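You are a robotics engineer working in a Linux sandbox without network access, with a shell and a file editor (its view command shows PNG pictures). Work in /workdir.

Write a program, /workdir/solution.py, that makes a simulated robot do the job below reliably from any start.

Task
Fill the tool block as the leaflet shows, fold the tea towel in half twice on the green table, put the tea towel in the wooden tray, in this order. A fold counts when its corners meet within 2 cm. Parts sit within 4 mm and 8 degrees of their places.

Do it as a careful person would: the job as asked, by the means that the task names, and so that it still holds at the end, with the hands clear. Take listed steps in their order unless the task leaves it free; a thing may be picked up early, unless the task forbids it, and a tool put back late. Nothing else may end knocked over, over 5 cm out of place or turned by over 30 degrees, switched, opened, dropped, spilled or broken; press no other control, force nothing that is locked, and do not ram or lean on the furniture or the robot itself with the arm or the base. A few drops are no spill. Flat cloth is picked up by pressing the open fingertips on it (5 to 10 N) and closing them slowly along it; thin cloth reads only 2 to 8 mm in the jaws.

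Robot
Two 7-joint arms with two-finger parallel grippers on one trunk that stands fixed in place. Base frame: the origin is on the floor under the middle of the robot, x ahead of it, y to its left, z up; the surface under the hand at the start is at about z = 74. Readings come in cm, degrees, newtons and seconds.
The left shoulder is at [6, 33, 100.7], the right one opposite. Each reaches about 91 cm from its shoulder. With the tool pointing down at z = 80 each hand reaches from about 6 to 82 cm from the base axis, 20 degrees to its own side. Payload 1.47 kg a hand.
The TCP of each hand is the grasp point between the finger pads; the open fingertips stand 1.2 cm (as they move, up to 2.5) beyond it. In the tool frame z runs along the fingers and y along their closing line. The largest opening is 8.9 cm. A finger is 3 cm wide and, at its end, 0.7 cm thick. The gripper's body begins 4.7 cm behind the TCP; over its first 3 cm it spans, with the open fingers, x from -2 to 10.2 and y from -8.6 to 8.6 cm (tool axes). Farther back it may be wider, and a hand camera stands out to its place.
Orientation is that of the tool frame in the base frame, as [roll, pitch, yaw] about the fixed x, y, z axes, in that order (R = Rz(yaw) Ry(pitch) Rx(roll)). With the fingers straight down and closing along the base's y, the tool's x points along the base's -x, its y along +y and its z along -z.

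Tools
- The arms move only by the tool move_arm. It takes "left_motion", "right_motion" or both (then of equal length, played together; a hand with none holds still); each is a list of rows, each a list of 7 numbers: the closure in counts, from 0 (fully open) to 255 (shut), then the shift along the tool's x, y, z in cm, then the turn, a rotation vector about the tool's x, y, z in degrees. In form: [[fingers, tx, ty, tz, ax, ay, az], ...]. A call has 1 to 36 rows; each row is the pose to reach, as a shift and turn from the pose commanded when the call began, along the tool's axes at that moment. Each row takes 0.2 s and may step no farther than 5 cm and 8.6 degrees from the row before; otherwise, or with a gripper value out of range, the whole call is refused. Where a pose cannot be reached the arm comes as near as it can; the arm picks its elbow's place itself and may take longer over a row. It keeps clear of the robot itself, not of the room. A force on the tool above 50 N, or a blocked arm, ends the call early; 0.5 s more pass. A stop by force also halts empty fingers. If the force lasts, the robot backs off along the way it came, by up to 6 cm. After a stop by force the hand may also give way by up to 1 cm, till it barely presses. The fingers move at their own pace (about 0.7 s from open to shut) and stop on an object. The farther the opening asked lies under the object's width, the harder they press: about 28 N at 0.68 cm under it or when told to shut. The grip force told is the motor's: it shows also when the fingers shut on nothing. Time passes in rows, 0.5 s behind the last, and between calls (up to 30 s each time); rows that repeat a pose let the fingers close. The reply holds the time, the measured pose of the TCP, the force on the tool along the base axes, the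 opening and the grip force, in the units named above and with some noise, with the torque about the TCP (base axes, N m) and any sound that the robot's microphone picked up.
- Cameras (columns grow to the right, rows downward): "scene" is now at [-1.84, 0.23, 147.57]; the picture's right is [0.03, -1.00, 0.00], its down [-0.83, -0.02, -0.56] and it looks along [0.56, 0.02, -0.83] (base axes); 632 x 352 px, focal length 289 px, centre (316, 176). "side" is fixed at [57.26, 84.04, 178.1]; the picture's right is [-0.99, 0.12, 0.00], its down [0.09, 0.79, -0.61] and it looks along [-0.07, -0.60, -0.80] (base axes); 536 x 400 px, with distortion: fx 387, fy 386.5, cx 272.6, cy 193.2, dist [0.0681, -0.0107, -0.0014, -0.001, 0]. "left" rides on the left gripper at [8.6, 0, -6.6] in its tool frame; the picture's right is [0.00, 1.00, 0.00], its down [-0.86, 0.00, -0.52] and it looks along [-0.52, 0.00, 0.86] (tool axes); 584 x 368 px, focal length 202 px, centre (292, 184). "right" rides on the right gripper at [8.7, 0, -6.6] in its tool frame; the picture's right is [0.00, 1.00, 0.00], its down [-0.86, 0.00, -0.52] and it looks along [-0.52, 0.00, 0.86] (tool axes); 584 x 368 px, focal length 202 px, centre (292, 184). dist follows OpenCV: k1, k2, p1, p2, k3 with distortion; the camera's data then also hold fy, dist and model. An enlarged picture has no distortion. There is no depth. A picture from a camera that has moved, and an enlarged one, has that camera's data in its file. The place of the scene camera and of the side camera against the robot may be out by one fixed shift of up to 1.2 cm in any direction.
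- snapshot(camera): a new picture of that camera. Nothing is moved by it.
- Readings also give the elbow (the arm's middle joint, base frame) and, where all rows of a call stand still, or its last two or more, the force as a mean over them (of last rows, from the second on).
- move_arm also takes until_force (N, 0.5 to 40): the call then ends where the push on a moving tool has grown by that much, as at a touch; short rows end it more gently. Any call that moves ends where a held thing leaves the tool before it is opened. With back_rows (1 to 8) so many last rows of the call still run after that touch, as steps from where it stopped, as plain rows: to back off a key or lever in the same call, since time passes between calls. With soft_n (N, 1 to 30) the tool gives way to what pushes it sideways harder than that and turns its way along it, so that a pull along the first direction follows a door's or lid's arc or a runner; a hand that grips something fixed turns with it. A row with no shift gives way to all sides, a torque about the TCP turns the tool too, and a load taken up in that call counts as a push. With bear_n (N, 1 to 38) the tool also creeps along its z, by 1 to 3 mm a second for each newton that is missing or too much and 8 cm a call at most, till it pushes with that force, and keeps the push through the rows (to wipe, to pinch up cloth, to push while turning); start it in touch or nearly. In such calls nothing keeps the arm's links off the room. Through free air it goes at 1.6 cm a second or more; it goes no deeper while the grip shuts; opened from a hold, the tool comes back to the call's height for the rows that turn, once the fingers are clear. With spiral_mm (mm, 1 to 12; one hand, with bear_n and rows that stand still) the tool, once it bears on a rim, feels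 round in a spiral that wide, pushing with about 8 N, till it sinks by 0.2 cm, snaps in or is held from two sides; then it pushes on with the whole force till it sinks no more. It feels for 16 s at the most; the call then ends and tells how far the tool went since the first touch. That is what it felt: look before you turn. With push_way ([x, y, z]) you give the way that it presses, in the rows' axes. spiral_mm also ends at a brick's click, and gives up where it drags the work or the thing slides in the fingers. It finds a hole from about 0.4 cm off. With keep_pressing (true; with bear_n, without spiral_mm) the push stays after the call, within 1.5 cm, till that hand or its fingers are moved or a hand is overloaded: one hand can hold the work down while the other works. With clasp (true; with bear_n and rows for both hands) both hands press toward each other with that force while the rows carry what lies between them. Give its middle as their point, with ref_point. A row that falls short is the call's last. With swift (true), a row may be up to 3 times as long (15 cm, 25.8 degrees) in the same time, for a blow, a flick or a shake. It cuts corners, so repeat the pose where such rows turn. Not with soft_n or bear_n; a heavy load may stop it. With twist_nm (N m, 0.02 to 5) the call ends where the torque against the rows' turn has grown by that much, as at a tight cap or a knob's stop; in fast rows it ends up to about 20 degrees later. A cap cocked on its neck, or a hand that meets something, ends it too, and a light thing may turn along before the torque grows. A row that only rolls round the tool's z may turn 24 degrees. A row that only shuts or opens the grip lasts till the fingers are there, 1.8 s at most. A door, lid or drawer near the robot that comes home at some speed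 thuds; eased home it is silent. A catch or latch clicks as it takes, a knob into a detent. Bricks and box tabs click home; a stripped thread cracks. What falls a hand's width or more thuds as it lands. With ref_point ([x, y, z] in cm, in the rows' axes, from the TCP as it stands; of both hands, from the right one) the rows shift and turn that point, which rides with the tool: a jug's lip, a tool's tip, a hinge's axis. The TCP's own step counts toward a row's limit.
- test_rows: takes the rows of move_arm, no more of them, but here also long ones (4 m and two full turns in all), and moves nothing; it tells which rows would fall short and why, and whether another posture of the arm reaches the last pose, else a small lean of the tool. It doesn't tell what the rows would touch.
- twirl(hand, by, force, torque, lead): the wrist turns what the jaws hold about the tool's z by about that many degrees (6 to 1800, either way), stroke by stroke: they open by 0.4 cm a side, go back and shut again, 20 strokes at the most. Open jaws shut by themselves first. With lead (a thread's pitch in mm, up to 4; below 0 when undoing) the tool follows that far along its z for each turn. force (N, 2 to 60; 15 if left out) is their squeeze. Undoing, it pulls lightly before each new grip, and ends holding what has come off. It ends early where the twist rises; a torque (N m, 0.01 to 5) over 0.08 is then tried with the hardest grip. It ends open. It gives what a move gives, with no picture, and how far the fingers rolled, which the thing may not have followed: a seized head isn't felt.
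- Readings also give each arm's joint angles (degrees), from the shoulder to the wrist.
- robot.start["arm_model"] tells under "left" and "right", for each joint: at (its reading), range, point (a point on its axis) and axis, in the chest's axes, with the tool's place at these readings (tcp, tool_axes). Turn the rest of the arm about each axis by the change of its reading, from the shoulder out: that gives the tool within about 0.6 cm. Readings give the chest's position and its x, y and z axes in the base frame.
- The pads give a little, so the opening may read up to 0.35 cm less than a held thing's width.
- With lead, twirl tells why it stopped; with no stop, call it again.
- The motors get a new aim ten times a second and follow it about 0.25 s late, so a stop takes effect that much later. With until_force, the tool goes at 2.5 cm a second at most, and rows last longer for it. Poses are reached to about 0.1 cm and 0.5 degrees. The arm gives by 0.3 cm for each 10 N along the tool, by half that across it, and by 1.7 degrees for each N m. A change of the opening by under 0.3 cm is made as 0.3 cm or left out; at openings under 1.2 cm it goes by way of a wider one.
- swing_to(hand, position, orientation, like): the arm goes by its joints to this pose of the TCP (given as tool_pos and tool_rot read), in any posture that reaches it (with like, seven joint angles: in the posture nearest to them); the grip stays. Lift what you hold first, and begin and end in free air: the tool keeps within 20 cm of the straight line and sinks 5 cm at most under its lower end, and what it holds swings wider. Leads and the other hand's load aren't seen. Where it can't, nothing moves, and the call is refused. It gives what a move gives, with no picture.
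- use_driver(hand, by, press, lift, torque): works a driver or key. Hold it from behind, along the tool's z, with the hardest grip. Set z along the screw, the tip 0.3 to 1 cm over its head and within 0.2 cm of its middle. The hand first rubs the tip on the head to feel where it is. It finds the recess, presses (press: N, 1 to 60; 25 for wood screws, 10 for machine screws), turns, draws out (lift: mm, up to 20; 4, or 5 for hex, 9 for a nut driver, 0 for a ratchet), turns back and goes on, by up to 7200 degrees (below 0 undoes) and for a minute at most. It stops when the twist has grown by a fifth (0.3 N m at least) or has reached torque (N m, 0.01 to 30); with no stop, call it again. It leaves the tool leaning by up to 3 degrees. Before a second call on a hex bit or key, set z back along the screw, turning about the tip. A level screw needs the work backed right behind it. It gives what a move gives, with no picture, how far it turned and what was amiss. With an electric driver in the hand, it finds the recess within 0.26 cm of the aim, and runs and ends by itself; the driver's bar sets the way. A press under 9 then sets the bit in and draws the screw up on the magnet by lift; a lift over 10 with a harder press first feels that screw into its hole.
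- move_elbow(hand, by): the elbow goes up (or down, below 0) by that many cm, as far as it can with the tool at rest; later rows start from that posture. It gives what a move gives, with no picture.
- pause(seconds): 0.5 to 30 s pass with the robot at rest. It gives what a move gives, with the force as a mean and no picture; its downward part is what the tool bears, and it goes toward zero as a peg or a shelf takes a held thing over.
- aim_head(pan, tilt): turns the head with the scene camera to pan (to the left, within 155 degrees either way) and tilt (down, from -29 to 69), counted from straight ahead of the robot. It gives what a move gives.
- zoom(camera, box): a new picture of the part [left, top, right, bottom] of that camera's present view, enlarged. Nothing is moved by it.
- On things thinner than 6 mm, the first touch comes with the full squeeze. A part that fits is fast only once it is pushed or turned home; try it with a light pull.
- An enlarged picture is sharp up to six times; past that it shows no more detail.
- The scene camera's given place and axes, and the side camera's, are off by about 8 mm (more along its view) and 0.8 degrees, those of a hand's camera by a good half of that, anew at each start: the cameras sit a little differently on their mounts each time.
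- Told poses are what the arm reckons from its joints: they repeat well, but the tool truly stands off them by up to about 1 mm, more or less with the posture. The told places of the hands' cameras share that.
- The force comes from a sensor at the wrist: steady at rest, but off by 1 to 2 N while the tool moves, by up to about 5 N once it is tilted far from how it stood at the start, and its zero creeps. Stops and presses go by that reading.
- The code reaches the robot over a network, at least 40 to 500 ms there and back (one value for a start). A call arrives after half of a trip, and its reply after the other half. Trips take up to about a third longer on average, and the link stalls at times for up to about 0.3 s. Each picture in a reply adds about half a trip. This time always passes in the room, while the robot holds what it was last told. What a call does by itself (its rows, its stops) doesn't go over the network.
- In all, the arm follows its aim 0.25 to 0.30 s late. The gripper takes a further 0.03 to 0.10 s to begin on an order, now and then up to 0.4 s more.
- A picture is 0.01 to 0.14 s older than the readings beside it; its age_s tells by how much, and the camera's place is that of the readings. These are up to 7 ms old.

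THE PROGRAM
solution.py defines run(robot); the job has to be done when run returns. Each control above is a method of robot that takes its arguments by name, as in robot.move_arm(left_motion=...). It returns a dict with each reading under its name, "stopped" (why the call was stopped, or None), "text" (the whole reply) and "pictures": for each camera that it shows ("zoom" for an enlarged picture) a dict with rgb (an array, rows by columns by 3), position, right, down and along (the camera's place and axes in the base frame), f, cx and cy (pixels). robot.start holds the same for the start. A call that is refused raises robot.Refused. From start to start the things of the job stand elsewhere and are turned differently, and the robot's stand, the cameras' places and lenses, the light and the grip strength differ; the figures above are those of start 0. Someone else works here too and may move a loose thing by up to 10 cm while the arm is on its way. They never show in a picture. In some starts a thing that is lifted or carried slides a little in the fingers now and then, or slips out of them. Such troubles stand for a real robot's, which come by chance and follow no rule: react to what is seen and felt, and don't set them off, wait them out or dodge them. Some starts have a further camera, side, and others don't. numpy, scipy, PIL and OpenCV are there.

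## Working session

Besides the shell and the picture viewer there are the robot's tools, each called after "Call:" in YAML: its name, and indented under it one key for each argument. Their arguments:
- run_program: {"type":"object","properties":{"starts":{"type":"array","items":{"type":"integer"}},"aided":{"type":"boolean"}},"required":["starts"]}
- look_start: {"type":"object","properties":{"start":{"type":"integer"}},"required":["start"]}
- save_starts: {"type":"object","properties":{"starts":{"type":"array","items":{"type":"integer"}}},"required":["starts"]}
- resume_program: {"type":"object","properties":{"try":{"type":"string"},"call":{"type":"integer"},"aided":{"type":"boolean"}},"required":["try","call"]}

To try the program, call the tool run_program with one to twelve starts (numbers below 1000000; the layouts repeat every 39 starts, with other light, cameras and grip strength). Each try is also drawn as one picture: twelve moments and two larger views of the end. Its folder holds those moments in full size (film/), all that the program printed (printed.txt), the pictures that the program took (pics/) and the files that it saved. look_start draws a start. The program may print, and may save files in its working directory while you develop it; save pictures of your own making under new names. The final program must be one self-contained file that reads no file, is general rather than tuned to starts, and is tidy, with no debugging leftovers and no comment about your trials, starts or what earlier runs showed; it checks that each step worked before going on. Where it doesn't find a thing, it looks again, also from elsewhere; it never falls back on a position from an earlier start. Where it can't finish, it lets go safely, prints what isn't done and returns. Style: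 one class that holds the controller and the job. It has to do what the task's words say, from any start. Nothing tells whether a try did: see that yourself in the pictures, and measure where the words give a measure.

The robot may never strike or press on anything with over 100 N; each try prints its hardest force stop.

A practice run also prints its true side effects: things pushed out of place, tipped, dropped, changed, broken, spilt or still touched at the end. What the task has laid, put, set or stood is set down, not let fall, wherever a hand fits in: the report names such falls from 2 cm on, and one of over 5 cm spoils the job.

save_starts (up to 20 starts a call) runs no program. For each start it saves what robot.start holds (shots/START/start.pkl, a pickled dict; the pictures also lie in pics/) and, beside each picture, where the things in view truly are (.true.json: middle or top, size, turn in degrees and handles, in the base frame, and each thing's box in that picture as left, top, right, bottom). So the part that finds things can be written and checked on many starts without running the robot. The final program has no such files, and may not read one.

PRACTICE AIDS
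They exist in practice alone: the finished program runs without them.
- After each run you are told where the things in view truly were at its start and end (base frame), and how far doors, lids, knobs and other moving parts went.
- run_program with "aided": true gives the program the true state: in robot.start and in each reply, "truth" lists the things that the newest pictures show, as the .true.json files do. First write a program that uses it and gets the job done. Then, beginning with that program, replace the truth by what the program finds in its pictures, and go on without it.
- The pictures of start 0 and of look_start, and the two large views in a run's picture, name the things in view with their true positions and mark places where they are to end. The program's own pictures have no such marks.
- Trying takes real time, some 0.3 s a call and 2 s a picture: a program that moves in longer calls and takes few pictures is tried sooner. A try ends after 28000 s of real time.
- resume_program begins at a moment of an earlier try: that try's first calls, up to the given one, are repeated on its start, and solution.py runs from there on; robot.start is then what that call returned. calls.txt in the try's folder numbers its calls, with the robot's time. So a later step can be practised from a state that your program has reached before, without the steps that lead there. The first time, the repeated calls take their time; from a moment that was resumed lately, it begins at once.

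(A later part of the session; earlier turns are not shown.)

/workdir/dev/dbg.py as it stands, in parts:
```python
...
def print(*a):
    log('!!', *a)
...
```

Call:
run_program:
  starts: [27300,27301,27303,27304,27305,27306,27308,27310,27311,27313,27314,27315]

```text
start 27300: the program ran to its end; ended at 675 s after 338 calls; force stops 0; side effects: none; picture: runs/072_start27300/film.png
truly, at the start (base frame, cm): tool block middle [59.5, 33.7, 76.0], turned 89.0 degrees; little spade middle [41.1, 30.8, 74.7], turned -174.0 degrees; little rake middle [29.5, 25.2, 74.7], turned -180.0 degrees; little tamper middle [45.3, 33.1, 74.7], turned -180.0 degrees; little brush middle [35.3, 31.6, 74.7], turned 179.0 degrees; little dibber middle [50.7, 32.6, 74.7], turned 167.0 degrees; gravel vial middle [66.4, 6.8, 77.0], turned 146.0 degrees; sand vial middle [83.0, -2.7, 77.0], turned 166.0 degrees; charcoal vial middle [67.6, -9.2, 77.0], turned -148.0 degrees; chalk vial middle [84.6, 5.7, 77.0], turned 20.0 degrees; bark vial middle [64.5, 16.8, 77.0], turned -86.0 degrees; tea towel middle [42.8, -4.6, 74.1], its own corners [[28.8, -25.6, 74.1], [56.9, -24.7, 74.1], [56.2, 15.5, 74.1], [28.1, 14.7, 74.1]], 100% lying open; green table top [66.5, 0.0, 74.0], turned 90.0 degrees; wooden tray top [58.4, -40.9, 74.5], turned 70.0 degrees; wooden tray middle [58.4, -40.9, 75.4], turned -110.0 degrees
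truly, at the end (base frame, cm): tool block middle [59.6, 33.7, 76.0], turned 89.0 degrees; little spade middle [56.8, 24.4, 82.4], turned 90.0 degrees; little rake middle [56.8, 29.1, 81.9], turned 89.0 degrees; little tamper middle [57.0, 33.7, 81.9], turned 89.0 degrees; little brush middle [57.1, 38.5, 82.2], turned 89.0 degrees; little dibber middle [57.2, 43.1, 82.3], turned 88.0 degrees; gravel vial middle [61.2, 24.2, 79.4], turned 168.0 degrees; sand vial middle [61.3, 28.9, 79.4], turned -171.0 degrees; charcoal vial middle [61.3, 33.7, 79.4], turned 65.0 degrees; chalk vial middle [61.6, 38.3, 79.4], turned -1.0 degrees; bark vial middle [61.7, 43.0, 79.4], turned -72.0 degrees; tea towel middle [57.7, -39.7, 74.9], its own corners [[63.5, -49.9, 74.6], [63.5, -49.5, 74.8], [63.5, -49.9, 74.9], [63.4, -49.5, 75.4]], 28% lying open; green table top [66.5, 0.0, 74.0], turned 90.0 degrees; wooden tray top [57.7, -39.8, 74.5], turned 70.0 degrees; wooden tray middle [57.7, -39.8, 75.4], turned -110.0 degrees; folded yellow t-shirt middle [51.5, 76.8, 77.1], turned -89.0 degrees
The job is done.

start 27301: the program ran to its end; ended at 750 s after 357 calls; force stops 0; side effects: none; picture: runs/072_start27301/film.png
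truly, at the start (base frame, cm): tool block middle [61.5, 37.5, 76.0], turned -90.0 degrees; little spade middle [40.7, 29.3, 74.7], turned 171.0 degrees; little rake middle [31.8, 28.1, 74.7], turned 173.0 degrees; little tamper middle [45.3, 33.1, 74.7], turned -180.0 degrees; little brush middle [36.1, 31.4, 74.7], turned -180.0 degrees; little dibber middle [50.0, 26.7, 74.7], turned 167.0 degrees; gravel vial middle [78.3, -8.0, 77.0], turned -59.0 degrees; sand vial middle [63.2, -1.7, 77.0], turned -170.0 degrees; charcoal vial middle [73.3, -16.0, 77.0], turned 92.0 degrees; chalk vial middle [69.7, 6.4, 77.0], turned 8.0 degrees; bark vial middle [69.9, -1.0, 77.0], turned 100.0 degrees; tea towel middle [43.7, -1.8, 74.1], its own corners [[27.3, -21.0, 74.1], [55.3, -23.4, 74.1], [59.4, 16.6, 74.1], [31.3, 19.1, 74.1]], 100% lying open; green table top [66.5, 0.0, 74.0], turned 90.0 degrees; wooden tray top [46.1, -38.8, 74.5], turned 99.0 degrees; wooden tray middle [46.1, -38.8, 75.4], turned -81.0 degrees; tool block leaflet middle [78.3, 31.2, 87.3], turned -90.0 degrees
truly, at the end (base frame, cm): tool block middle [61.6, 37.5, 76.0], turned -90.0 degrees; little spade middle [64.1, 46.9, 82.4], turned 90.0 degrees; little rake middle [64.1, 42.2, 81.9], turned 90.0 degrees; little tamper middle [64.2, 37.5, 81.9], turned 91.0 degrees; little brush middle [64.2, 32.8, 82.2], turned 91.0 degrees; little dibber middle [64.2, 28.2, 82.3], turned 90.0 degrees; gravel vial middle [59.8, 46.8, 79.4], turned -28.0 degrees; sand vial middle [59.8, 42.2, 79.4], turned -139.0 degrees; charcoal vial middle [59.8, 37.5, 79.4], turned 131.0 degrees; chalk vial middle [59.9, 32.8, 79.4], turned -61.0 degrees; bark vial middle [59.8, 28.1, 79.4], turned 129.0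 degrees; tea towel middle [45.6, -38.7, 74.9], its own corners [[55.4, -45.2, 74.6], [55.2, -45.0, 74.8], [55.5, -45.1, 74.9], [55.2, -44.7, 75.7]], 27% lying open; green table top [66.5, 0.0, 74.0], turned 90.0 degrees; wooden tray top [46.0, -38.7, 74.5], turned 98.0 degrees; wooden tray middle [46.0, -38.7, 75.4], turned -82.0 degrees; folded yellow t-shirt middle [51.5, 76.8, 77.1], turned -89.0 degrees
Trying again: the spade didn't go into its hole.
Trying again: the spade didn't go into its hole.
The job is done.

start 27303: the program ran to its end; ended at 742 s after 363 calls; force stops 0; side effects: none; picture: runs/072_start27303/film.png
truly, at the start (base frame, cm): tool block middle [58.9, 38.8, 76.0], turned 89.0 degrees; little spade middle [39.8, 30.2, 74.7], turned 179.0 degrees; little rake middle [29.9, 28.4, 74.7], turned 175.0 degrees; little tamper middle [44.9, 25.0, 74.7], turned 173.0 degrees; little brush middle [35.4, 26.5, 74.7], turned -177.0 degrees; little dibber middle [50.7, 29.0, 74.7], turned -172.0 degrees; gravel vial middle [62.2, 1.9, 77.0], turned -78.0 degrees; sand vial middle [67.8, -1.5, 77.0], turned -147.0 degrees; charcoal vial middle [82.6, -4.1, 77.0], turned -131.0 degrees; chalk vial middle [67.8, 6.8, 77.0], turned 26.0 degrees; bark vial middle [77.4, -16.6, 77.0], turned 26.0 degrees; tea towel middle [45.1, -10.2, 74.1], its own corners [[30.1, -30.5, 74.1], [58.3, -30.9, 74.1], [59.4, 9.3, 74.1], [31.3, 9.7, 74.1]], 100% lying open; green table top [66.5, -5.0, 74.0], turned 90.0 degrees; wooden tray top [57.0, -43.2, 74.5], turned 79.0 degrees; wooden tray middle [57.0, -43.2, 75.4], turned -101.0 degrees; tool block leaflet middle [87.4, 28.3, 87.3], turned -92.0 degrees
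truly, at the end (base frame, cm): tool block middle [58.7, 39.3, 76.0], turned 89.0 degrees; little spade middle [56.0, 29.8, 82.4], turned 89.0 degrees; little rake middle [56.0, 34.5, 81.9], turned 89.0 degrees; little tamper middle [56.1, 39.3, 81.9], turned 90.0 degrees; little brush middle [56.2, 44.1, 82.2], turned 88.0 degrees; little dibber middle [56.3, 48.7, 82.3], turned 89.0 degrees; gravel vial middle [60.4, 29.8, 79.4], turned -50.0 degrees; sand vial middle [60.4, 34.5, 79.4], turned 60.0 degrees; charcoal vial middle [60.6, 39.2, 79.4], turned -107.0 degrees; chalk vial middle [60.6, 43.9, 79.4], turned 47.0 degrees; bark vial middle [60.8, 48.6, 79.4], turned 72.0 degrees; tea towel middle [56.8, -43.4, 74.9], its own corners [[64.1, -52.5, 74.6], [64.1, -52.1, 74.8], [63.9, -52.8, 74.9], [63.8, -52.3, 75.8]], 27% lying open; green table top [66.5, -5.0, 74.0], turned 90.0 degrees; wooden tray top [57.5, -43.5, 74.5], turned 79.0 degrees; wooden tray middle [57.5, -43.5, 75.4], turned -101.0 degrees; folded yellow t-shirt middle [51.5, 71.8, 77.1], turned -89.0 degrees
The job is done.

start 27304: the program ran to its end; ended at 681 s after 313 calls; force stops 0; side effects: none; picture: runs/072_start27304/film.png
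truly, at the start (base frame, cm): tool block middle [54.5, 37.8, 76.0], turned 87.0 degrees; little spade middle [34.8, 27.3, 74.7], turned -178.0 degrees; little rake middle [26.6, 23.7, 74.7], turned 172.0 degrees; little tamper middle [40.1, 21.5, 74.7], turned -173.0 degrees; little brush middle [31.1, 26.4, 74.7], turned -180.0 degrees; little dibber middle [45.2, 22.4, 74.7], turned -173.0 degrees; gravel vial middle [67.9, 1.3, 77.0], turned -177.0 degrees; sand vial middle [57.4, -9.8, 77.0], turned -55.0 degrees; charcoal vial middle [62.7, -11.6, 77.0], turned -173.0 degrees; chalk vial middle [59.9, 7.2, 77.0], turned 33.0 degrees; bark vial middle [61.5, -2.4, 77.0], turned -97.0 degrees; tea towel middle [37.3, -9.1, 74.1], its own corners [[23.1, -30.0, 74.1], [51.2, -29.3, 74.1], [50.8, 10.9, 74.1], [22.7, 10.3, 74.1]], 100% lying open; green table top [61.5, -5.0, 74.0], turned 90.0 degrees; wooden tray top [39.9, -47.5, 74.5], turned 107.0 degrees; tool block leaflet middle [76.2, 30.0, 87.3], turned -85.0 degrees; wooden tray middle [39.9, -47.5, 75.4], turned -73.0 degrees
truly, at the end (base frame, cm): tool block middle [54.5, 37.8, 76.0], turned 87.0 degrees; little spade middle [51.3, 28.5, 82.4], turned 88.0 degrees; little rake middle [51.6, 33.2, 81.9], turned 87.0 degrees; little tamper middle [51.9, 37.9, 81.9], turned 87.0 degrees; little brush middle [52.1, 42.5, 82.2], turned 86.0 degrees; little dibber middle [52.5, 47.3, 82.3], turned 87.0 degrees; gravel vial middle [55.9, 28.2, 79.4], turned -174.0 degrees; sand vial middle [56.1, 32.9, 79.4], turned -18.0 degrees; charcoal vial middle [56.2, 37.7, 79.4], turned 42.0 degrees; chalk vial middle [56.6, 42.3, 79.4], turned 57.0 degrees; bark vial middle [56.8, 47.0, 79.4], turned -68.0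 degrees; tea towel middle [38.8, -47.2, 75.0], its own corners [[50.2, -51.1, 74.6], [50.0, -50.8, 74.8], [49.8, -51.4, 74.9], [48.3, -51.7, 75.7]], 27% lying open; green table top [61.5, -5.0, 74.0], turned 90.0 degrees; wooden tray top [39.8, -47.6, 74.5], turned 106.0 degrees; wooden tray middle [39.8, -47.6, 75.4], turned -74.0 degrees; folded yellow t-shirt middle [46.5, 71.8, 77.1], turned -89.0 degrees
The job is done.

start 27305: the program ran to its end; ended at 646 s after 309 calls; force stops 0; side effects: none; picture: runs/072_start27305/film.png
truly, at the start (base frame, cm): tool block middle [62.4, 28.7, 76.0], turned -97.0 degrees; little spade middle [40.2, 26.6, 74.7], turned -177.0 degrees; little rake middle [30.4, 22.5, 74.7], turned -180.0 degrees; little tamper middle [46.2, 30.6, 74.7], turned 179.0 degrees; little brush middle [35.1, 26.8, 74.7], turned -179.0 degrees; little dibber middle [51.5, 33.7, 74.7], turned 167.0 degrees; gravel vial middle [61.5, 4.7, 77.0], turned 104.0 degrees; sand vial middle [67.9, -5.6, 77.0], turned -27.0 degrees; charcoal vial middle [77.2, -10.0, 77.0], turned -10.0 degrees; chalk vial middle [47.4, 15.8, 77.0], turned -109.0 degrees; bark vial middle [72.8, 7.3, 77.0], turned 158.0 degrees; tea towel middle [42.9, -8.0, 74.1], its own corners [[27.9, -28.3, 74.1], [56.1, -28.7, 74.1], [57.2, 11.5, 74.1], [29.1, 11.9, 74.1]], 100% lying open; green table top [66.5, -5.0, 74.0], turned 90.0 degrees; wooden tray top [47.3, -47.6, 74.5], turned 70.0 degrees; wooden tray middle [47.3, -47.6, 75.4], turned -110.0 degrees
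truly, at the end (base frame, cm): tool block middle [62.4, 28.7, 76.0], turned -97.0 degrees; little spade middle [66.1, 37.8, 82.4], turned 84.0 degrees; little rake middle [65.5, 33.1, 81.9], turned 83.0 degrees; little tamper middle [65.0, 28.4, 81.9], turned 83.0 degrees; little brush middle [64.4, 23.8, 82.2], turned 83.0 degrees; little dibber middle [63.8, 19.1, 82.3], turned 83.0 degrees; gravel vial middle [61.8, 38.3, 79.4], turned 127.0 degrees; sand vial middle [61.2, 33.6, 79.4], turned 1.0 degrees; charcoal vial middle [60.7, 28.9, 79.4], turned 14.0 degrees; chalk vial middle [60.1, 24.3, 79.4], turned -93.0 degrees; bark vial middle [59.5, 19.7, 79.4], turned 172.0 degrees; tea towel middle [47.3, -47.1, 74.9], its own corners [[52.4, -57.7, 74.6], [52.6, -57.4, 74.8], [52.6, -57.7, 74.9], [52.8, -56.8, 75.4]], 27% lying open; green table top [66.5, -5.0, 74.0], turned 90.0 degrees; wooden tray top [47.1, -47.6, 74.5], turned 69.0 degrees; wooden tray middle [47.1, -47.6, 75.4], turned -111.0 degrees; folded yellow t-shirt middle [51.5, 71.8, 77.1], turned -89.0 degrees
The job is done.

start 27306: the program ran to its end; ended at 640 s after 320 calls; force stops 0; side effects: none; picture: runs/072_start27306/film.png
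truly, at the start (base frame, cm): tool block middle [54.6, 30.8, 76.0], turned -99.0 degrees; little spade middle [36.8, 22.6, 74.7], turned 180.0 degrees; little rake middle [29.1, 24.3, 74.7], turned 180.0 degrees; little tamper middle [40.3, 23.1, 74.7], turned -180.0 degrees; little brush middle [33.3, 28.0, 74.7], turned 180.0 degrees; little dibber middle [44.1, 23.4, 74.7], turned -179.0 degrees; gravel vial middle [69.9, -19.7, 77.0], turned 58.0 degrees; sand vial middle [58.2, -14.2, 77.0], turned 2.0 degrees; charcoal vial middle [57.5, 8.8, 77.0], turned 79.0 degrees; chalk vial middle [56.6, 0.5, 77.0], turned -19.0 degrees; bark vial middle [67.3, -1.2, 77.0], turned 5.0 degrees; tea towel middle [36.8, -14.5, 74.1], its own corners [[21.8, -34.8, 74.1], [50.0, -35.3, 74.1], [51.1, 5.0, 74.1], [23.0, 5.4, 74.1]], 100% lying open; green table top [61.5, -10.0, 74.0], turned 90.0 degrees; wooden tray top [53.8, -49.8, 74.5], turned 112.0 degrees; wooden tray middle [53.8, -49.8, 75.4], turned -68.0 degrees; tool block leaflet middle [81.9, 22.2, 87.3], turned -94.0 degrees
truly, at the end (base frame, cm): tool block middle [54.7, 30.8, 76.0], turned -99.0 degrees; little spade middle [58.7, 39.7, 82.4], turned 82.0 degrees; little rake middle [57.9, 35.0, 81.9], turned 81.0 degrees; little tamper middle [57.2, 30.3, 81.9], turned 81.0 degrees; little brush middle [56.5, 25.7, 82.2], turned 81.0 degrees; little dibber middle [55.8, 21.1, 82.3], turned 81.0 degrees; gravel vial middle [54.3, 40.4, 79.4], turned 89.0 degrees; sand vial middle [53.6, 35.6, 79.4], turned 36.0 degrees; charcoal vial middle [52.9, 31.0, 79.4], turned 94.0 degrees; chalk vial middle [52.2, 26.4, 79.4], turned 4.0 degrees; bark vial middle [51.5, 21.7, 79.4], turned 26.0 degrees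; tea towel middle [52.6, -49.2, 74.9], its own corners [[64.5, -51.7, 74.6], [64.2, -51.5, 74.8], [64.1, -51.5, 74.9], [62.9, -51.3, 75.5]], 27% lying open; green table top [61.5, -10.0, 74.0], turned 90.0 degrees; wooden tray top [53.6, -49.6, 74.5], turned 114.0 degrees; wooden tray middle [53.6, -49.6, 75.4], turned -66.0 degrees; folded yellow t-shirt middle [46.5, 66.8, 77.1], turned -89.0 degrees
The job is done.

start 27308: the program ran to its end; ended at 625 s after 308 calls; force stops 0; side effects: none; picture: runs/072_start27308/film.png
truly, at the start (base frame, cm): tool block middle [55.6, 32.9, 76.0], turned -101.0 degrees; little spade middle [36.0, 29.3, 74.7], turned 175.0 degrees; little rake middle [26.3, 28.8, 74.7], turned -178.0 degrees; little tamper middle [41.9, 38.8, 74.7], turned 176.0 degrees; little brush middle [30.3, 29.8, 74.7], turned -178.0 degrees; little dibber middle [46.1, 35.8, 74.7], turned 179.0 degrees; gravel vial middle [43.7, 19.8, 77.0], turned 56.0 degrees; sand vial middle [62.5, -6.6, 77.0], turned 93.0 degrees; charcoal vial middle [58.4, 12.6, 77.0], turned 10.0 degrees; chalk vial middle [66.9, -15.5, 77.0], turned -83.0 degrees; bark vial middle [61.8, 0.9, 77.0], turned -154.0 degrees; tea towel middle [39.7, -3.4, 74.1], its own corners [[24.9, -23.9, 74.1], [53.0, -24.1, 74.1], [53.9, 16.2, 74.1], [25.7, 16.4, 74.1]], 100% lying open; green table top [61.5, 0.0, 74.0], turned 90.0 degrees; wooden tray top [41.0, -40.2, 74.5], turned 105.0 degrees
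truly, at the end (base frame, cm): tool block middle [55.7, 32.9, 76.0], turned -101.0 degrees; little spade middle [59.9, 41.8, 82.4], turned 79.0 degrees; little rake middle [59.1, 37.1, 81.9], turned 79.0 degrees; little tamper middle [58.2, 32.4, 81.9], turned 79.0 degrees; little brush middle [57.3, 27.8, 82.2], turned 79.0 degrees; little dibber middle [56.5, 23.2, 82.3], turned 79.0 degrees; gravel vial middle [55.7, 42.5, 79.4], turned 64.0 degrees; sand vial middle [54.8, 37.8, 79.4], turned 117.0 degrees; charcoal vial middle [54.0, 33.3, 79.4], turned 21.0 degrees; chalk vial middle [53.1, 28.6, 79.4], turned -55.0 degrees; bark vial middle [52.2, 24.0, 79.4], turned -135.0 degrees; tea towel middle [40.4, -40.8, 74.9], its own corners [[51.2, -45.8, 74.6], [51.0, -45.4, 74.8], [50.8, -46.4, 74.9], [50.1, -46.3, 75.7]], 27% lying open; green table top [61.5, 0.0, 74.0], turned 90.0 degrees; wooden tray top [41.0, -40.5, 74.5], turned 104.0 degrees; wooden tray middle [41.0, -40.5, 75.4], turned -76.0 degrees; folded yellow t-shirt middle [46.5, 76.8, 77.1], turned -89.0 degrees
The job is done.

start 27310: the program ran to its end; ended at 2916 s after 1088 calls; force stops 0; side effects: none; picture: runs/072_start27310/film.png
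truly, at the start (base frame, cm): tool block middle [58.4, 25.4, 76.0], turned -86.0 degrees; little spade middle [40.5, 24.9, 74.7], turned -175.0 degrees; little rake middle [30.4, 25.9, 74.7], turned -173.0 degrees; little tamper middle [45.3, 23.1, 74.7], turned -180.0 degrees; little brush middle [35.7, 23.7, 74.7], turned -178.0 degrees; little dibber middle [49.5, 17.4, 74.7], turned -171.0 degrees; gravel vial middle [61.7, -5.4, 77.0], turned -170.0 degrees; sand vial middle [76.2, -5.6, 77.0], turned -76.0 degrees; charcoal vial middle [79.6, -18.9, 77.0], turned -17.0 degrees; chalk vial middle [73.9, -18.1, 77.0], turned -21.0 degrees; bark vial middle [65.0, 5.0, 77.0], turned -136.0 degrees; tea towel middle [42.8, -14.1, 74.1], its own corners [[27.4, -34.1, 74.1], [55.6, -35.1, 74.1], [57.5, 5.1, 74.1], [29.4, 6.1, 74.1]], 100% lying open; green table top [66.5, -10.0, 74.0], turned 90.0 degrees; wooden tray top [57.1, -48.0, 74.5], turned 105.0 degrees; wooden tray middle [57.1, -48.0, 75.4], turned -75.0 degrees
truly, at the end (base frame, cm): tool block middle [58.2, 26.0, 76.0], turned -87.0 degrees; little spade middle [60.3, 35.6, 82.4], turned 92.0 degrees; little rake middle [60.6, 30.9, 81.9], turned 93.0 degrees; little tamper middle [60.9, 26.1, 81.9], turned 92.0 degrees; little brush middle [61.2, 21.4, 82.2], turned 94.0 degrees; little dibber middle [61.4, 16.7, 82.3], turned 94.0 degrees; gravel vial middle [55.9, 35.3, 79.4], turned -134.0 degrees; sand vial middle [56.2, 30.6, 79.4], turned -42.0 degrees; charcoal vial middle [79.6, -18.9, 77.0], turned -17.0 degrees; chalk vial middle [56.7, 21.1, 79.4], turned 18.0 degrees; bark vial middle [57.0, 16.5, 79.4], turned -107.0 degrees; tea towel middle [42.8, -14.1, 74.1], its own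 corners [[27.4, -34.1, 74.1], [55.6, -35.1, 74.1], [57.5, 5.1, 74.1], [29.4, 6.1, 74.1]], 100% lying open; green table top [66.5, -10.0, 74.0], turned 90.0 degrees; wooden tray top [57.1, -48.0, 74.5], turned 105.0 degrees; folded yellow t-shirt middle [51.5, 66.8, 77.1], turned -89.0 degrees; folded yellow t-shirt middle [51.8, 67.2, 75.0], turned -91.0 degrees
Trying again: the charcoal vial isn't where it was seen.
Trying again: no part that is due is in sight.
Trying again: the charcoal vial isn't where it was seen.
Trying again: the charcoal vial isn't where it was seen.
Trying again: the charcoal vial isn't where it was seen.
Trying again: the charcoal vial isn't where it was seen.
Trying again: the charcoal vial isn't where it was seen.
Trying again: the charcoal vial isn't where it was seen.
Trying again: the charcoal vial isn't where it was seen.
Leaving out a viewpoint: the right hand has no clear way.
Trying again: the charcoal vial isn't where it was seen.
Trying again: the charcoal vial isn't where it was seen.
Trying again: the charcoal vial isn't where it was seen.
Trying again: the charcoal vial isn't where it was seen.
Trying again: the charcoal vial isn't where it was seen.
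Trying again: the charcoal vial isn't where it was seen.
Trying again: the charcoal vial isn't where it was seen.
Leaving out a viewpoint: the right hand has no clear way.
Trying again: the charcoal vial isn't where it was seen.
Leaving out a viewpoint: the right hand has no clear way.
Trying again: the charcoal vial isn't where it was seen.
Leaving out a viewpoint: the right hand has no clear way.
Trying again: the charcoal vial isn't where it was seen.
Trying again: the charcoal vial isn't where it was seen.
Trying again: the charcoal vial isn't where it was seen.
Trying again: the charcoal vial isn't where it was seen.
Trying again: the charcoal vial isn't where it was seen.
Leaving out a viewpoint: the right hand has no clear way.
Trying again: the charcoal vial isn't where it was seen.
Trying again: the charcoal vial isn't where it was seen.
Giving up: the tool block isn't filled. Not done: filling the tool block; folding the tea towel and laying it in the tray.

start 27311: the program ran to its end; ended at 806 s after 370 calls; force stops 0; side effects: none; picture: runs/072_start27311/film.png
truly, at the start (base frame, cm): tool block middle [61.7, 39.0, 76.0], turned 101.0 degrees; little spade middle [40.5, 30.6, 74.7], turned -180.0 degrees; little rake middle [30.1, 37.2, 74.7], turned -176.0 degrees; little tamper middle [44.3, 29.8, 74.7], turned -177.0 degrees; little brush middle [35.9, 29.7, 74.7], turned -179.0 degrees; little dibber middle [51.8, 31.9, 74.7], turned -177.0 degrees; gravel vial middle [64.1, 1.5, 77.0], turned -94.0 degrees; sand vial middle [65.2, -19.1, 77.0], turned -141.0 degrees; charcoal vial middle [79.8, -10.1, 77.0], turned -64.0 degrees; chalk vial middle [69.9, -1.9, 77.0], turned -22.0 degrees; bark vial middle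 [67.7, 16.5, 77.0], turned -131.0 degrees; tea towel middle [44.1, -1.5, 74.1], its own corners [[29.5, -22.1, 74.1], [57.6, -22.0, 74.1], [58.1, 18.2, 74.1], [29.9, 18.2, 74.1]], 100% lying open; green table top [66.5, 0.0, 74.0], turned 90.0 degrees; wooden tray top [45.1, -39.1, 74.5], turned 111.0 degrees; wooden tray middle [45.1, -39.1, 75.4], turned -69.0 degrees
truly, at the end (base frame, cm): tool block middle [61.8, 39.0, 76.0], turned 101.0 degrees; little spade middle [61.0, 29.3, 82.4], turned 101.0 degrees; little rake middle [60.1, 34.0, 81.9], turned 101.0 degrees; little tamper middle [59.2, 38.5, 81.9], turned 100.0 degrees; little brush middle [58.3, 43.2, 82.2], turned 101.0 degrees; little dibber middle [57.4, 47.7, 82.3], turned 100.0 degrees; gravel vial middle [65.4, 30.1, 79.4], turned -54.0 degrees; sand vial middle [64.5, 34.7, 79.4], turned -83.0 degrees; charcoal vial middle [63.6, 39.4, 79.4], turned -23.0 degrees; chalk vial middle [62.7, 44.0, 79.4], turned 19.0 degrees; bark vial middle [61.9, 48.6, 79.4], turned -105.0 degrees; tea towel middle [44.3, -39.4, 74.9], its own corners [[55.9, -42.8, 74.7], [55.5, -42.8, 74.8], [55.3, -43.3, 75.0], [54.6, -43.4, 75.8]], 27% lying open; green table top [66.5, 0.0, 74.0], turned 90.0 degrees; wooden tray top [45.1, -39.0, 74.5], turned 111.0 degrees; wooden tray middle [45.1, -39.0, 75.4], turned -69.0 degrees; folded yellow t-shirt middle [51.5, 76.8, 77.1], turned -89.0 degrees
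The job is done.

start 27313: the program ran to its end; ended at 680 s after 376 calls; force stops 0; side effects: none; picture: runs/072_start27313/film.png
truly, at the start (base frame, cm): tool block middle [61.2, 33.7, 76.0], turned -95.0 degrees; little spade middle [40.6, 33.1, 74.7], turned -174.0 degrees; little rake middle [30.3, 33.5, 74.7], turned 179.0 degrees; little tamper middle [46.7, 32.9, 74.7], turned -178.0 degrees; little brush middle [35.2, 30.0, 74.7], turned -179.0 degrees; little dibber middle [51.4, 36.3, 74.7], turned -172.0 degrees; gravel vial middle [60.6, -15.9, 77.0], turned -104.0 degrees; sand vial middle [66.6, 4.1, 77.0], turned -116.0 degrees; charcoal vial middle [79.4, -12.7, 77.0], turned -67.0 degrees; chalk vial middle [70.7, -4.4, 77.0], turned 144.0 degrees; bark vial middle [66.5, 11.0, 77.0], turned -49.0 degrees; tea towel middle [45.9, 0.5, 74.1], its own corners [[31.2, -20.0, 74.1], [59.2, -19.9, 74.1], [60.1, 20.0, 74.1], [32.0, 20.2, 74.1]], 100% lying open; green table top [66.5, 0.0, 74.0], turned 90.0 degrees; wooden tray top [46.0, -41.9, 74.5], turned 78.0 degrees; wooden tray middle [46.0, -41.9, 75.4], turned -102.0 degrees
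truly, at the end (base frame, cm): tool block middle [61.3, 33.7, 76.0], turned -95.0 degrees; little spade middle [64.7, 42.8, 82.4], turned 85.0 degrees; little rake middle [64.2, 38.1, 81.9], turned 85.0 degrees; little tamper middle [63.9, 33.4, 81.9], turned 84.0 degrees; little brush middle [63.4, 28.8, 82.2], turned 86.0 degrees; little dibber middle [63.0, 24.0, 82.3], turned 85.0 degrees; gravel vial middle [51.1, 47.0, 77.0], turned -46.0 degrees; sand vial middle [59.9, 38.6, 79.4], turned -95.0 degrees; charcoal vial middle [59.5, 33.8, 79.4], turned -39.0 degrees; chalk vial middle [59.1, 29.1, 79.4], turned 170.0 degrees; bark vial middle [58.7, 24.4, 79.4], turned -33.0 degrees; tea towel middle [45.9, 0.5, 74.1], its own corners [[31.2, -20.0, 74.1], [59.2, -20.0, 74.1], [60.1, 20.0, 74.1], [32.0, 20.2, 74.1]], 100% lying open; green table top [66.5, 0.0, 74.0], turned 90.0 degrees; wooden tray top [46.0, -41.9, 74.5], turned 78.0 degrees; wooden tray middle [46.0, -41.9, 75.4], turned -102.0 degrees; folded yellow t-shirt middle [51.5, 76.8, 77.1], turned -89.0 degrees
Trying again: the block isn't in sight.
Trying again: the block isn't in sight.
Trying again: the block isn't in sight.
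Trying again: the block isn't in sight.
Trying again: the block isn't in sight.
Trying again: the block isn't in sight.
Trying again: the block isn't in sight.
Trying again: the block isn't in sight.
Trying again: the block isn't in sight.
Trying again: the block isn't in sight.
Trying again: the block isn't in sight.
Trying again: the block isn't in sight.
Trying again: the block isn't in sight.
Trying again: the block isn't in sight.
Trying again: the block isn't in sight.
Trying again: the block isn't in sight.
Trying again: the block isn't in sight.
Trying again: the block isn't in sight.
Trying again: the block isn't in sight.
Trying again: the block isn't in sight.
Trying again: the block isn't in sight.
Trying again: the block isn't in sight.
Trying again: the block isn't in sight.
Trying again: the block isn't in sight.
Trying again: the block isn't in sight.
Giving up: the tool block isn't filled. Not done: filling the tool block; folding the tea towel and laying it in the tray.

start 27314: the program ran to its end; ended at 716 s after 333 calls; force stops 0; side effects: none; picture: runs/072_start27314/film.png
truly, at the start (base frame, cm): tool block middle [61.9, 28.2, 76.0], turned -83.0 degrees; little spade middle [41.4, 20.0, 74.7], turned -180.0 degrees; little rake middle [31.6, 27.5, 74.7], turned -179.0 degrees; little tamper middle [45.7, 22.4, 74.7], turned -175.0 degrees; little brush middle [35.9, 20.6, 74.7], turned 175.0 degrees; little dibber middle [50.3, 26.2, 74.7], turned -177.0 degrees; gravel vial middle [62.1, -6.5, 77.0], turned -169.0 degrees; sand vial middle [63.4, -21.9, 77.0], turned -24.0 degrees; charcoal vial middle [71.7, -13.1, 77.0], turned 84.0 degrees; chalk vial middle [70.4, -3.3, 77.0], turned -176.0 degrees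; bark vial middle [62.2, 3.3, 77.0], turned 96.0 degrees; tea towel middle [44.7, -13.4, 74.1], its own corners [[29.9, -33.8, 74.1], [58.0, -34.1, 74.1], [58.9, 6.2, 74.1], [30.7, 6.4, 74.1]], 100% lying open; green table top [66.5, -10.0, 74.0], turned 90.0 degrees; wooden tray top [57.0, -52.2, 74.5], turned 79.0 degrees; tool block leaflet middle [81.0, 24.5, 87.3], turned -91.0 degrees
truly, at the end (base frame, cm): tool block middle [61.7, 28.5, 76.0], turned -85.0 degrees; little spade middle [63.5, 38.1, 82.4], turned 96.0 degrees; little rake middle [63.9, 33.4, 81.9], turned 94.0 degrees; little tamper middle [64.3, 28.7, 81.9], turned 97.0 degrees; little brush middle [64.7, 24.0, 82.2], turned 97.0 degrees; little dibber middle [65.1, 19.3, 82.3], turned 97.0 degrees; gravel vial middle [59.1, 37.7, 79.4], turned -130.0 degrees; sand vial middle [59.6, 33.0, 79.4], turned 28.0 degrees; charcoal vial middle [59.8, 28.3, 79.4], turned 122.0 degrees; chalk vial middle [60.3, 23.6, 79.4], turned -159.0 degrees; bark vial middle [60.8, 19.0, 79.4], turned 129.0 degrees; tea towel middle [56.1, -52.1, 74.9], its own corners [[63.0, -61.6, 74.6], [63.0, -61.2, 74.8], [62.8, -61.8, 74.9], [62.5, -61.5, 75.8]], 27% lying open; green table top [66.5, -10.0, 74.0], turned 90.0 degrees; wooden tray top [56.7, -52.3, 74.5], turned 77.0 degrees; wooden tray middle [56.7, -52.3, 75.4], turned -103.0 degrees; folded yellow t-shirt middle [51.5, 66.8, 77.1], turned -89.0 degrees
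Trying again: the tamper didn't go into its hole.
The job is done.

start 27315: the program ran to its end; ended at 741 s after 308 calls; force stops 0; side effects: none; picture: runs/072_start27315/film.png
truly, at the start (base frame, cm): tool block middle [59.4, 31.5, 76.0], turned -94.0 degrees; little spade middle [41.3, 30.7, 74.7], turned 179.0 degrees; little rake middle [31.5, 37.1, 74.7], turned 175.0 degrees; little tamper middle [45.3, 31.5, 74.7], turned -178.0 degrees; little brush middle [36.8, 28.8, 74.7], turned -174.0 degrees; little dibber middle [49.6, 34.9, 74.7], turned 174.0 degrees; gravel vial middle [61.5, 2.1, 77.0], turned -74.0 degrees; sand vial middle [73.6, 17.7, 77.0], turned 14.0 degrees; charcoal vial middle [65.9, 12.4, 77.0], turned -164.0 degrees; chalk vial middle [50.2, 20.9, 77.0], turned 72.0 degrees; bark vial middle [77.8, -10.3, 77.0], turned -47.0 degrees; tea towel middle [43.5, -5.0, 74.1], its own corners [[28.2, -25.1, 74.1], [56.3, -26.0, 74.1], [58.2, 14.2, 74.1], [30.0, 15.2, 74.1]], 100% lying open; green table top [66.5, 0.0, 74.0], turned 90.0 degrees; wooden tray top [45.6, -39.8, 74.5], turned 92.0 degrees
truly, at the end (base frame, cm): tool block middle [59.5, 31.5, 76.0], turned -95.0 degrees; little spade middle [62.8, 40.6, 82.4], turned 85.0 degrees; little rake middle [62.4, 36.0, 81.9], turned 85.0 degrees; little tamper middle [62.0, 31.3, 81.9], turned 85.0 degrees; little brush middle [61.6, 26.6, 82.2], turned 85.0 degrees; little dibber middle [61.3, 21.9, 82.3], turned 85.0 degrees; gravel vial middle [58.5, 41.0, 79.4], turned -49.0 degrees; sand vial middle [58.1, 36.3, 79.4], turned 2.0 degrees; charcoal vial middle [57.8, 31.6, 79.4], turned -150.0 degrees; chalk vial middle [57.3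, 26.9, 79.4], turned 83.0 degrees; bark vial middle [57.0, 22.2, 79.4], turned -20.0 degrees; tea towel middle [45.1, -39.5, 74.9], its own corners [[54.5, -46.5, 74.6], [54.3, -46.2, 74.8], [54.6, -46.9, 74.9], [53.6, -46.6, 76.0]], 27% lying open; green table top [66.5, 0.0, 74.0], turned 90.0 degrees; wooden tray top [45.5, -39.6, 74.5], turned 92.0 degrees; wooden tray middle [45.5, -39.6, 75.4], turned -88.0 degrees; folded yellow t-shirt middle [51.5, 76.8, 77.1], turned -89.0 degrees
The job is done.
```

```bash
cd /workdir; ls runs/072_start27310/pics | wc -l; ls runs/072_start27310/pics | sed -n '100,130p' | tr '\n' ' '; echo; cat runs/072_start27310/pics/$(ls runs/072_start27310/pics | grep json | sed -n 60p); echo; sed -n '200,260p' runs/072_start27310/calls.txt | cut -c1-100 | grep -n snapshot; ls runs/072_start27313/pics | grep png | tail -60 | tr '\n' ' '
```

```text
714
1065_right.png 1067_right.json 1067_right.png 1070_right.json 1070_right.png 1074_right.json 1074_right.png 1077_right.json 1077_right.png 107_left.json 107_left.png 1080_left.json 1080_left.png 1086_right.json 1086_right.png 1089_right.json 1089_right.png 1093_right.json 1093_right.png 1097_right.json 1097_right.png 1099_right.json 1099_right.png 1101_right.json 1101_right.png 1106_right.json 1106_right.png 1109_left.json 1109_left.png 1113_right.json 1113_right.png 
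{"position": [68.75, -26.83, 99.6], "right": [-0.9098, 0.4152, 0.0021], "down": [0.3562, 0.7781, 0.5172], "along": [0.2131, 0.4713, -0.8558], "f": 202.0, "cx": 292.0, "cy": 184.0, "age_s": 0.094}
1:200 387.2 s snapshot
3:202 390.3 s snapshot
5:204 394.3 s snapshot
15:214 413.3 s snapshot
18:217 417.3 s snapshot
20:219 422.9 s snapshot
24:223 436.1 s snapshot
26:225 441.4 s snapshot
28:227 444.6 s snapshot
32:231 456.2 s snapshot
36:235 467.5 s snapshot
38:237 475.3 s snapshot
40:239 482.5 s snapshot
42:241 487.6 s snapshot
47:246 501.5 s snapshot
50:249 512.0 s snapshot
53:252 520.2 s snapshot
55:254 527.7 s snapshot
58:257 537.3 s snapshot
61:260 550.5 s snapshot
293_left.png 295_left.png 299_left.png 300_left.png 302_left.png 305_left.png 306_left.png 308_left.png 311_left.png 312_left.png 315_left.png 318_left.png 319_left.png 321_left.png 324_left.png 325_left.png 327_left.png 331_left.png 332_left.png 334_left.png 337_left.png 338_left.png 340_left.png 343_left.png 344_left.png 346_left.png 350_left.png 351_left.png 353_left.png 356_left.png 357_left.png 359_left.png 362_left.png 363_left.png 365_left.png 369_left.png 370_left.png 372_left.png 375_left.png 376_left.png 378_left.png 381_left.png 382_left.png 384_left.png 387_left.png 388_left.png 391_left.png 394_left.png 395_left.png 397_left.png 400_left.png 401_left.png 403_left.png 406_left.png 407_left.png 409_left.png 413_left.png 414_left.png 416_left.png 419_left.png 
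```

```bash
cd /workdir && cat > dev/sheet.py <<'E'
import sys,cv2,numpy as np,glob,json
d=sys.argv[1]; ims=[]
for n in sys.argv[2:]:
    f=glob.glob(f'runs/{d}/pics/{int(n):03d}_*.png')[0]; im=cv2.imread(f); j=json.load(open(f[:-3]+'json'))
    cv2.putText(im,f"{n} {f.split('_')[-1][:1]} {np.round(j['position'])}",(3,14),0,.5,(0,0,255),1); ims.append(cv2.resize(im,(584,368)))
cols=3 if len(ims)>4 else 2
ims+=[0*ims[0]]*(-len(ims)%cols)
cv2.imwrite('view/a.png',np.vstack([np.hstack(ims[i:i+cols]) for i in range(0,len(ims),cols)]))
E
python - <<'E'
import glob,json,numpy as np
fs=sorted(glob.glob('/workdir/runs/072_start27310/pics/*.json'),key=lambda f:int(f.split('/')[-1].split('_')[0]))
for f in fs[48:85]:
    j=json.load(open(f)); print(f.split('/')[-1][:-5],np.round(j['position']),end='; ')
E
python dev/sheet.py 072_start27313 293 295 299 300; cp view/a.png view/b.png
```

```text
210_left [66.  0. 83.]; 213_left [40. 18. 87.]; 215_left [44. 29. 89.]; 217_left [44. 29. 86.]; 228_left [ 64. -11.  85.]; 235_left [ 64. -11.  81.]; 237_left [46.  9. 90.]; 239_left [45. 20. 87.]; 241_left [44. 20. 83.]; 252_right [ 69. -21.  89.]; 255_right [ 64. -20. 104.]; 257_right [ 66. -13. 100.]; 262_right [ 69. -27. 100.]; 264_right [ 57. -23. 101.]; 266_right [ 59. -16. 111.]; 271_right [ 79. -15. 102.]; 275_left [ 27.   5. 114.]; 277_left [ 48.  42. 107.]; 280_right [ 46. -32. 107.]; 282_right [ 57.  -9. 105.]; 287_left [ 40.  11. 104.]; 291_right [ 42.   1. 105.]; 294_left [ 52.  38. 104.]; 296_right [ 52. -18. 105.]; 300_left [ 35.  31. 105.]; 303_right [ 33. -23. 113.]; 305_left [ 49.  20. 109.]; 307_right [ 52. -23. 108.]; 311_left [ 32.   7. 113.]; 313_left [ 43.  35. 108.]; 317_right [ 47. -38. 111.]; 321_right [ 56.  -6. 108.]; 327_left [ 34.  15. 105.]; 330_right [ 43.   7.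 108.]; 332_left [ 53.  34. 105.]; 335_right [ 51. -11. 103.]; 338_left [ 28.  38. 111.]; 
```

View /workdir/view/b.png

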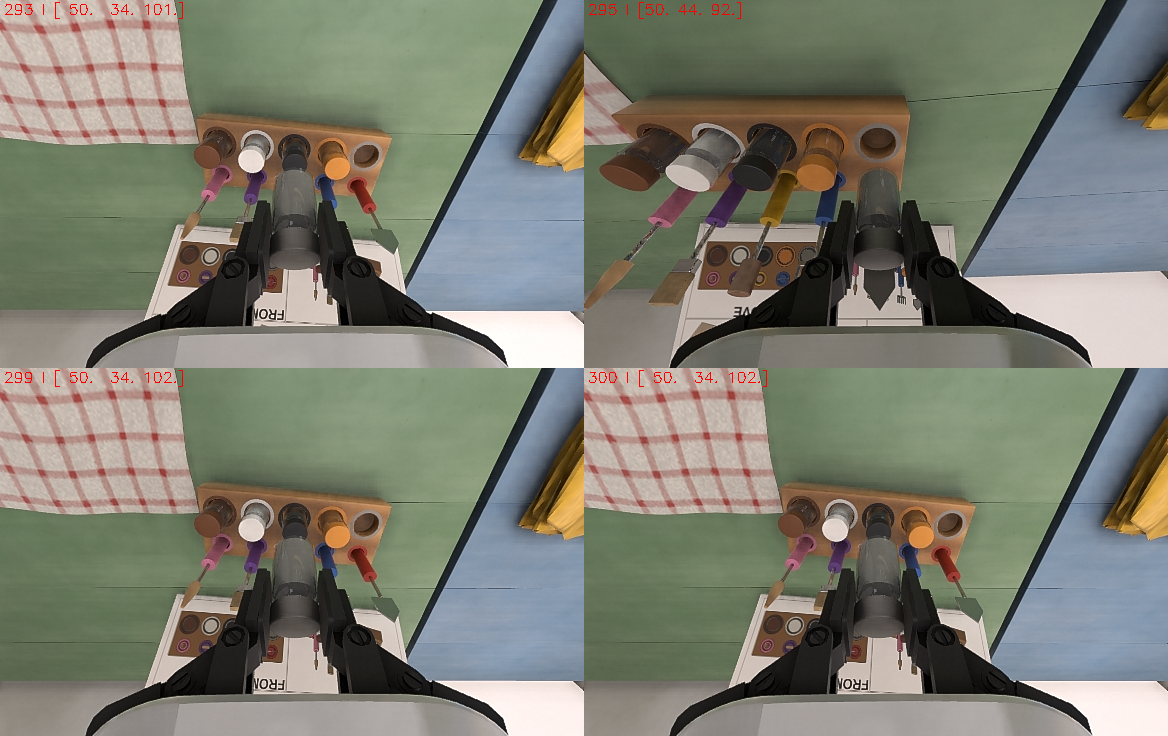

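```bash
cd /workdir && python dev/sheet.py 072_start27310 252 255 257 262; sed -n '/^def search_block/,/^def search_tray/p' src/c_find.py; sed -n '/^def fit_outline/,/^def /p' src/b_geo.py;  sed -n '/^def develop/,/^def project/p' src/b_geo.py; sed -n '/^def colour_map/,/^def /p' src/b_geo.py
```

```text
def search_block(pic, allowed):
    """The rough pose of the block anywhere in the picture, by its rings."""
    wood = top_view(pic, colour_map(pic, "wood") * pic.free, BLOCK_SIZE[2])
    cells = np.argwhere(cv2.blur(wood, (28, 28))[::2, ::2] > 0.22) * 2
    cells = cells[allowed(GRID[tuple(cells.T)])]
    if not len(cells):
        return None
    responses = {}
    for colour in (*TOOLS, "white"):
        radius = np.hypot(*np.mgrid[-12:13, -12:13]) * CELL - (KIND[colour].ring - 0.25)
        ring, round_it = abs(radius) < 0.3, abs(radius - 0.85) < 0.3
        view = top_view(pic, colour_map(pic, colour) * pic.free, BLOCK_SIZE[2])
        response = cv2.filter2D(view, -1, ring / ring.sum() - round_it / round_it.sum())
        responses[colour] = ndimage.maximum_filter(np.clip(response, 0, 0.5), 3)
    best, pose = 0.9, None
    for yaw in range(0, 360, 3):
        score = 0
        for colour, response in responses.items():
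            spots = cells + (turn(Z, yaw) @ HOLES[colour])[:2] / CELL
            score = score + sample(response, spots[:, ::-1])
        if score.max() > best:
            best, pose = score.max(), np.r_[GRID[tuple(cells[score.argmax()])], yaw]
    return pose


def fit_block(pic, pose, reaches=(0.6, 0.3, 0.12, 0.06)):
    """The block's pose and its height error from its rings; None where too few of them fit."""
    angles = np.arange(0, 360, 10)
    own = np.concatenate([arc_outline(HOLES[c], np.eye(3), KIND[c].ring, angles) for c in KIND], axis=1)
    other = 0.5 * (1 - colour_map(pic, "wood")) * (1 - colour_map(pic, "green"))
    maps = [np.maximum(colour_map(pic, colour), other) for colour in KIND]

    def model(x):
        outline = own @ turn(Z, x[2]).T
        outline[0] += (x[0], x[1], TABLE + x[3])
        return outline

    def inside(pixels):
        return np.concatenate([sample(m, p) for m, p in zip(maps, np.split(pixels, len(maps)))])

    x, found = fit_outline(pic, model, np.r_[pose[:3], 0], (0.5, 0.5, 3, 0.15), reaches, inside)
    shown = sample(pic.free, project(pic, model(x)[0])) > 0.99
    rings = found.reshape(len(KIND), -1).sum(axis=1)
    bands = []
    for colour in (*TOOLS, "white"):
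        pixels = project(pic, place(x, arc_outline(HOLES[colour], np.eye(3), KIND[colour].ring - 0.2, angles)[0]))
        pixels = pixels[sample(pic.free, pixels) > 0.99]
        if len(pixels) > 7:
            bands.append(sample(colour_map(pic, colour), pixels).mean() > 0.2)
    good = (rings >= 12).sum() >= 3 and found.sum() > 0.3 * shown.sum() and sum(bands) >= min(2, len(bands) / 2)
    return x if good else None


def search_tray(pic, block):
def fit_outline(pic, model, start, spread, reaches, inside, prior=None):
    """Fits the outline model(x) to the picture's edges, looking less far for them each round.

    inside(pixels) tells how much those pixels look like the thing, and x is expected within
    spread of the prior. Returns x and, for each of the outline's points, whether an edge is there.
    """
    x, spread = np.array(start, float), np.array(spread, float)
    prior = x.copy() if prior is None else prior
    for reach in reaches:
        outline = model(x)
        pixels, normal = outline_pixels(pic, outline)
        scale = pic.f / np.maximum((outline[0] - pic.origin) @ pic.axes[2], 1)
        half = np.maximum(reach * scale, 2.0)
        steps = np.linspace(-1, 1, int(np.clip(4 * half.max(), 9, 61))) * half[:, None]
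        spots = pixels[:, None] + steps[..., None] * normal[:, None]
        side = normal[:, None] * np.clip(pic.f / 500, 0.8, 2.0)
        slope, jump = (np.linalg.norm(sample(image, spots + k * side) - sample(image, spots - k * side), axis=2)
                       for image, k in ((pic.rgb, 1), (pic.log, 2)))
        look = inside(spots - 2.2 * side) * (1 - 0.8 * inside(spots + 2.2 * side))
        free = np.minimum(sample(pic.free, spots + 3 * side), sample(pic.free, spots - 3 * side))
        score = slope * np.sqrt(look) * ((jump > 0.1) & (look > 0.25) & (free > 0.99))
        rows, best = np.arange(len(pixels)), np.clip(score.argmax(axis=1), 1, steps.shape[1] - 2)
        a, b, c = (slope[rows, best + k] for k in (-1, 0, 1))
        offset = np.clip(0.5 * (a - c) / np.minimum(a - 2 * b + c, -1e-6), -1.5, 1.5)
        edge = pixels + (steps[rows, best] + offset * (steps[:, 1] - steps[:, 0]))[:, None] * normal
        found, noise = score[rows, best] > 0, np.maximum(0.4, 0.12 * half)

        def misses(v):
            return ((project(pic, model(v)[0]) - edge) * normal).sum(axis=1) / noise

        def residuals(step):
            m = misses(x + step * spread)[found]
            return np.r_[np.sign(m) * np.sqrt(np.log1p(m ** 2)), (x - prior) / spread + step]

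        x = x + spread * least_squares(residuals, np.zeros(len(x)), max_nfev=12).x
    return x, found & (abs(misses(x)) * noise < np.maximum(2.5 * noise, 0.09 * scale))


def fit_mount(pic, hand_pose, width):
def develop(raw, eye, mount, balance=None):
    """A picture taken from eye, with its camera corrected by mount, and its hue, saturation and brightness."""
    axes = np.array([raw["right"], raw["down"], raw["along"]], float)
    pic = Record(origin=eye + mount[:3] @ axes, f=raw["f"], maps={}, views={},
                 axes=Rotation.from_rotvec(mount[3:], degrees=True).as_matrix() @ axes,
                 centre=np.array([raw["cx"], raw["cy"]]) - 0.5)
    pic.rgb = cv2.GaussianBlur(raw["rgb"].astype(np.float32), (0, 0), 0.6) + 2
    pic.free = np.ones(pic.rgb.shape[:2], np.float32)
    r, g, b = np.moveaxis(pic.rgb, 2, 0)
    green = (g > 1.08 * r) & (g > 1.12 * b) & (r > 0.7 * b) & (g > 35)
    if green.mean() > 0.05 or (balance is None and green.any()):
        balance = np.median(pic.rgb[green], axis=0)
    pic.balance = np.array([90.0, 105.0, 80.0]) if balance is None else balance
    pic.log = np.log(pic.rgb / pic.balance).astype(np.float32)
    chroma = pic.log[..., [0, 2]] - pic.log[..., 1:2] - NEUTRAL
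    pic.hue = np.degrees(np.arctan2(chroma[..., 1], chroma[..., 0]))
    pic.saturation = np.linalg.norm(chroma, axis=2)
    level = pic.log.mean(axis=2)
    lit = (green & (level > -0.7)).astype(np.float32)
    total, weight = (cv2.GaussianBlur(m[::8, ::8], (0, 0), min(pic.f / 70, 12)) for m in (level * lit, lit))
    pic.brightness = level - cv2.resize(total / (weight + 0.01), level.shape[::-1])
    return pic


def project(pic, points):
def colour_map(pic, name):
    """How well each pixel matches a colour, from 0 to 1."""
    def within(value, limits, soft):
        return np.clip(0.5 + np.minimum(value - limits[0], limits[1] - value) / soft, 0, 1)

    if name not in pic.maps:
        hue, spread, saturation, brightness = COLOURS[name]
        match = within(pic.saturation, saturation, 0.08) * within(pic.brightness, brightness, 0.2)
        if hue is not None:
            match *= within(wrap(pic.hue - hue), (-spread, spread), 0.6 * spread)
        pic.maps[name] = match.astype(np.float32)
    return pic.maps[name]


def silhouette(pic, points, grow=0.0):
```

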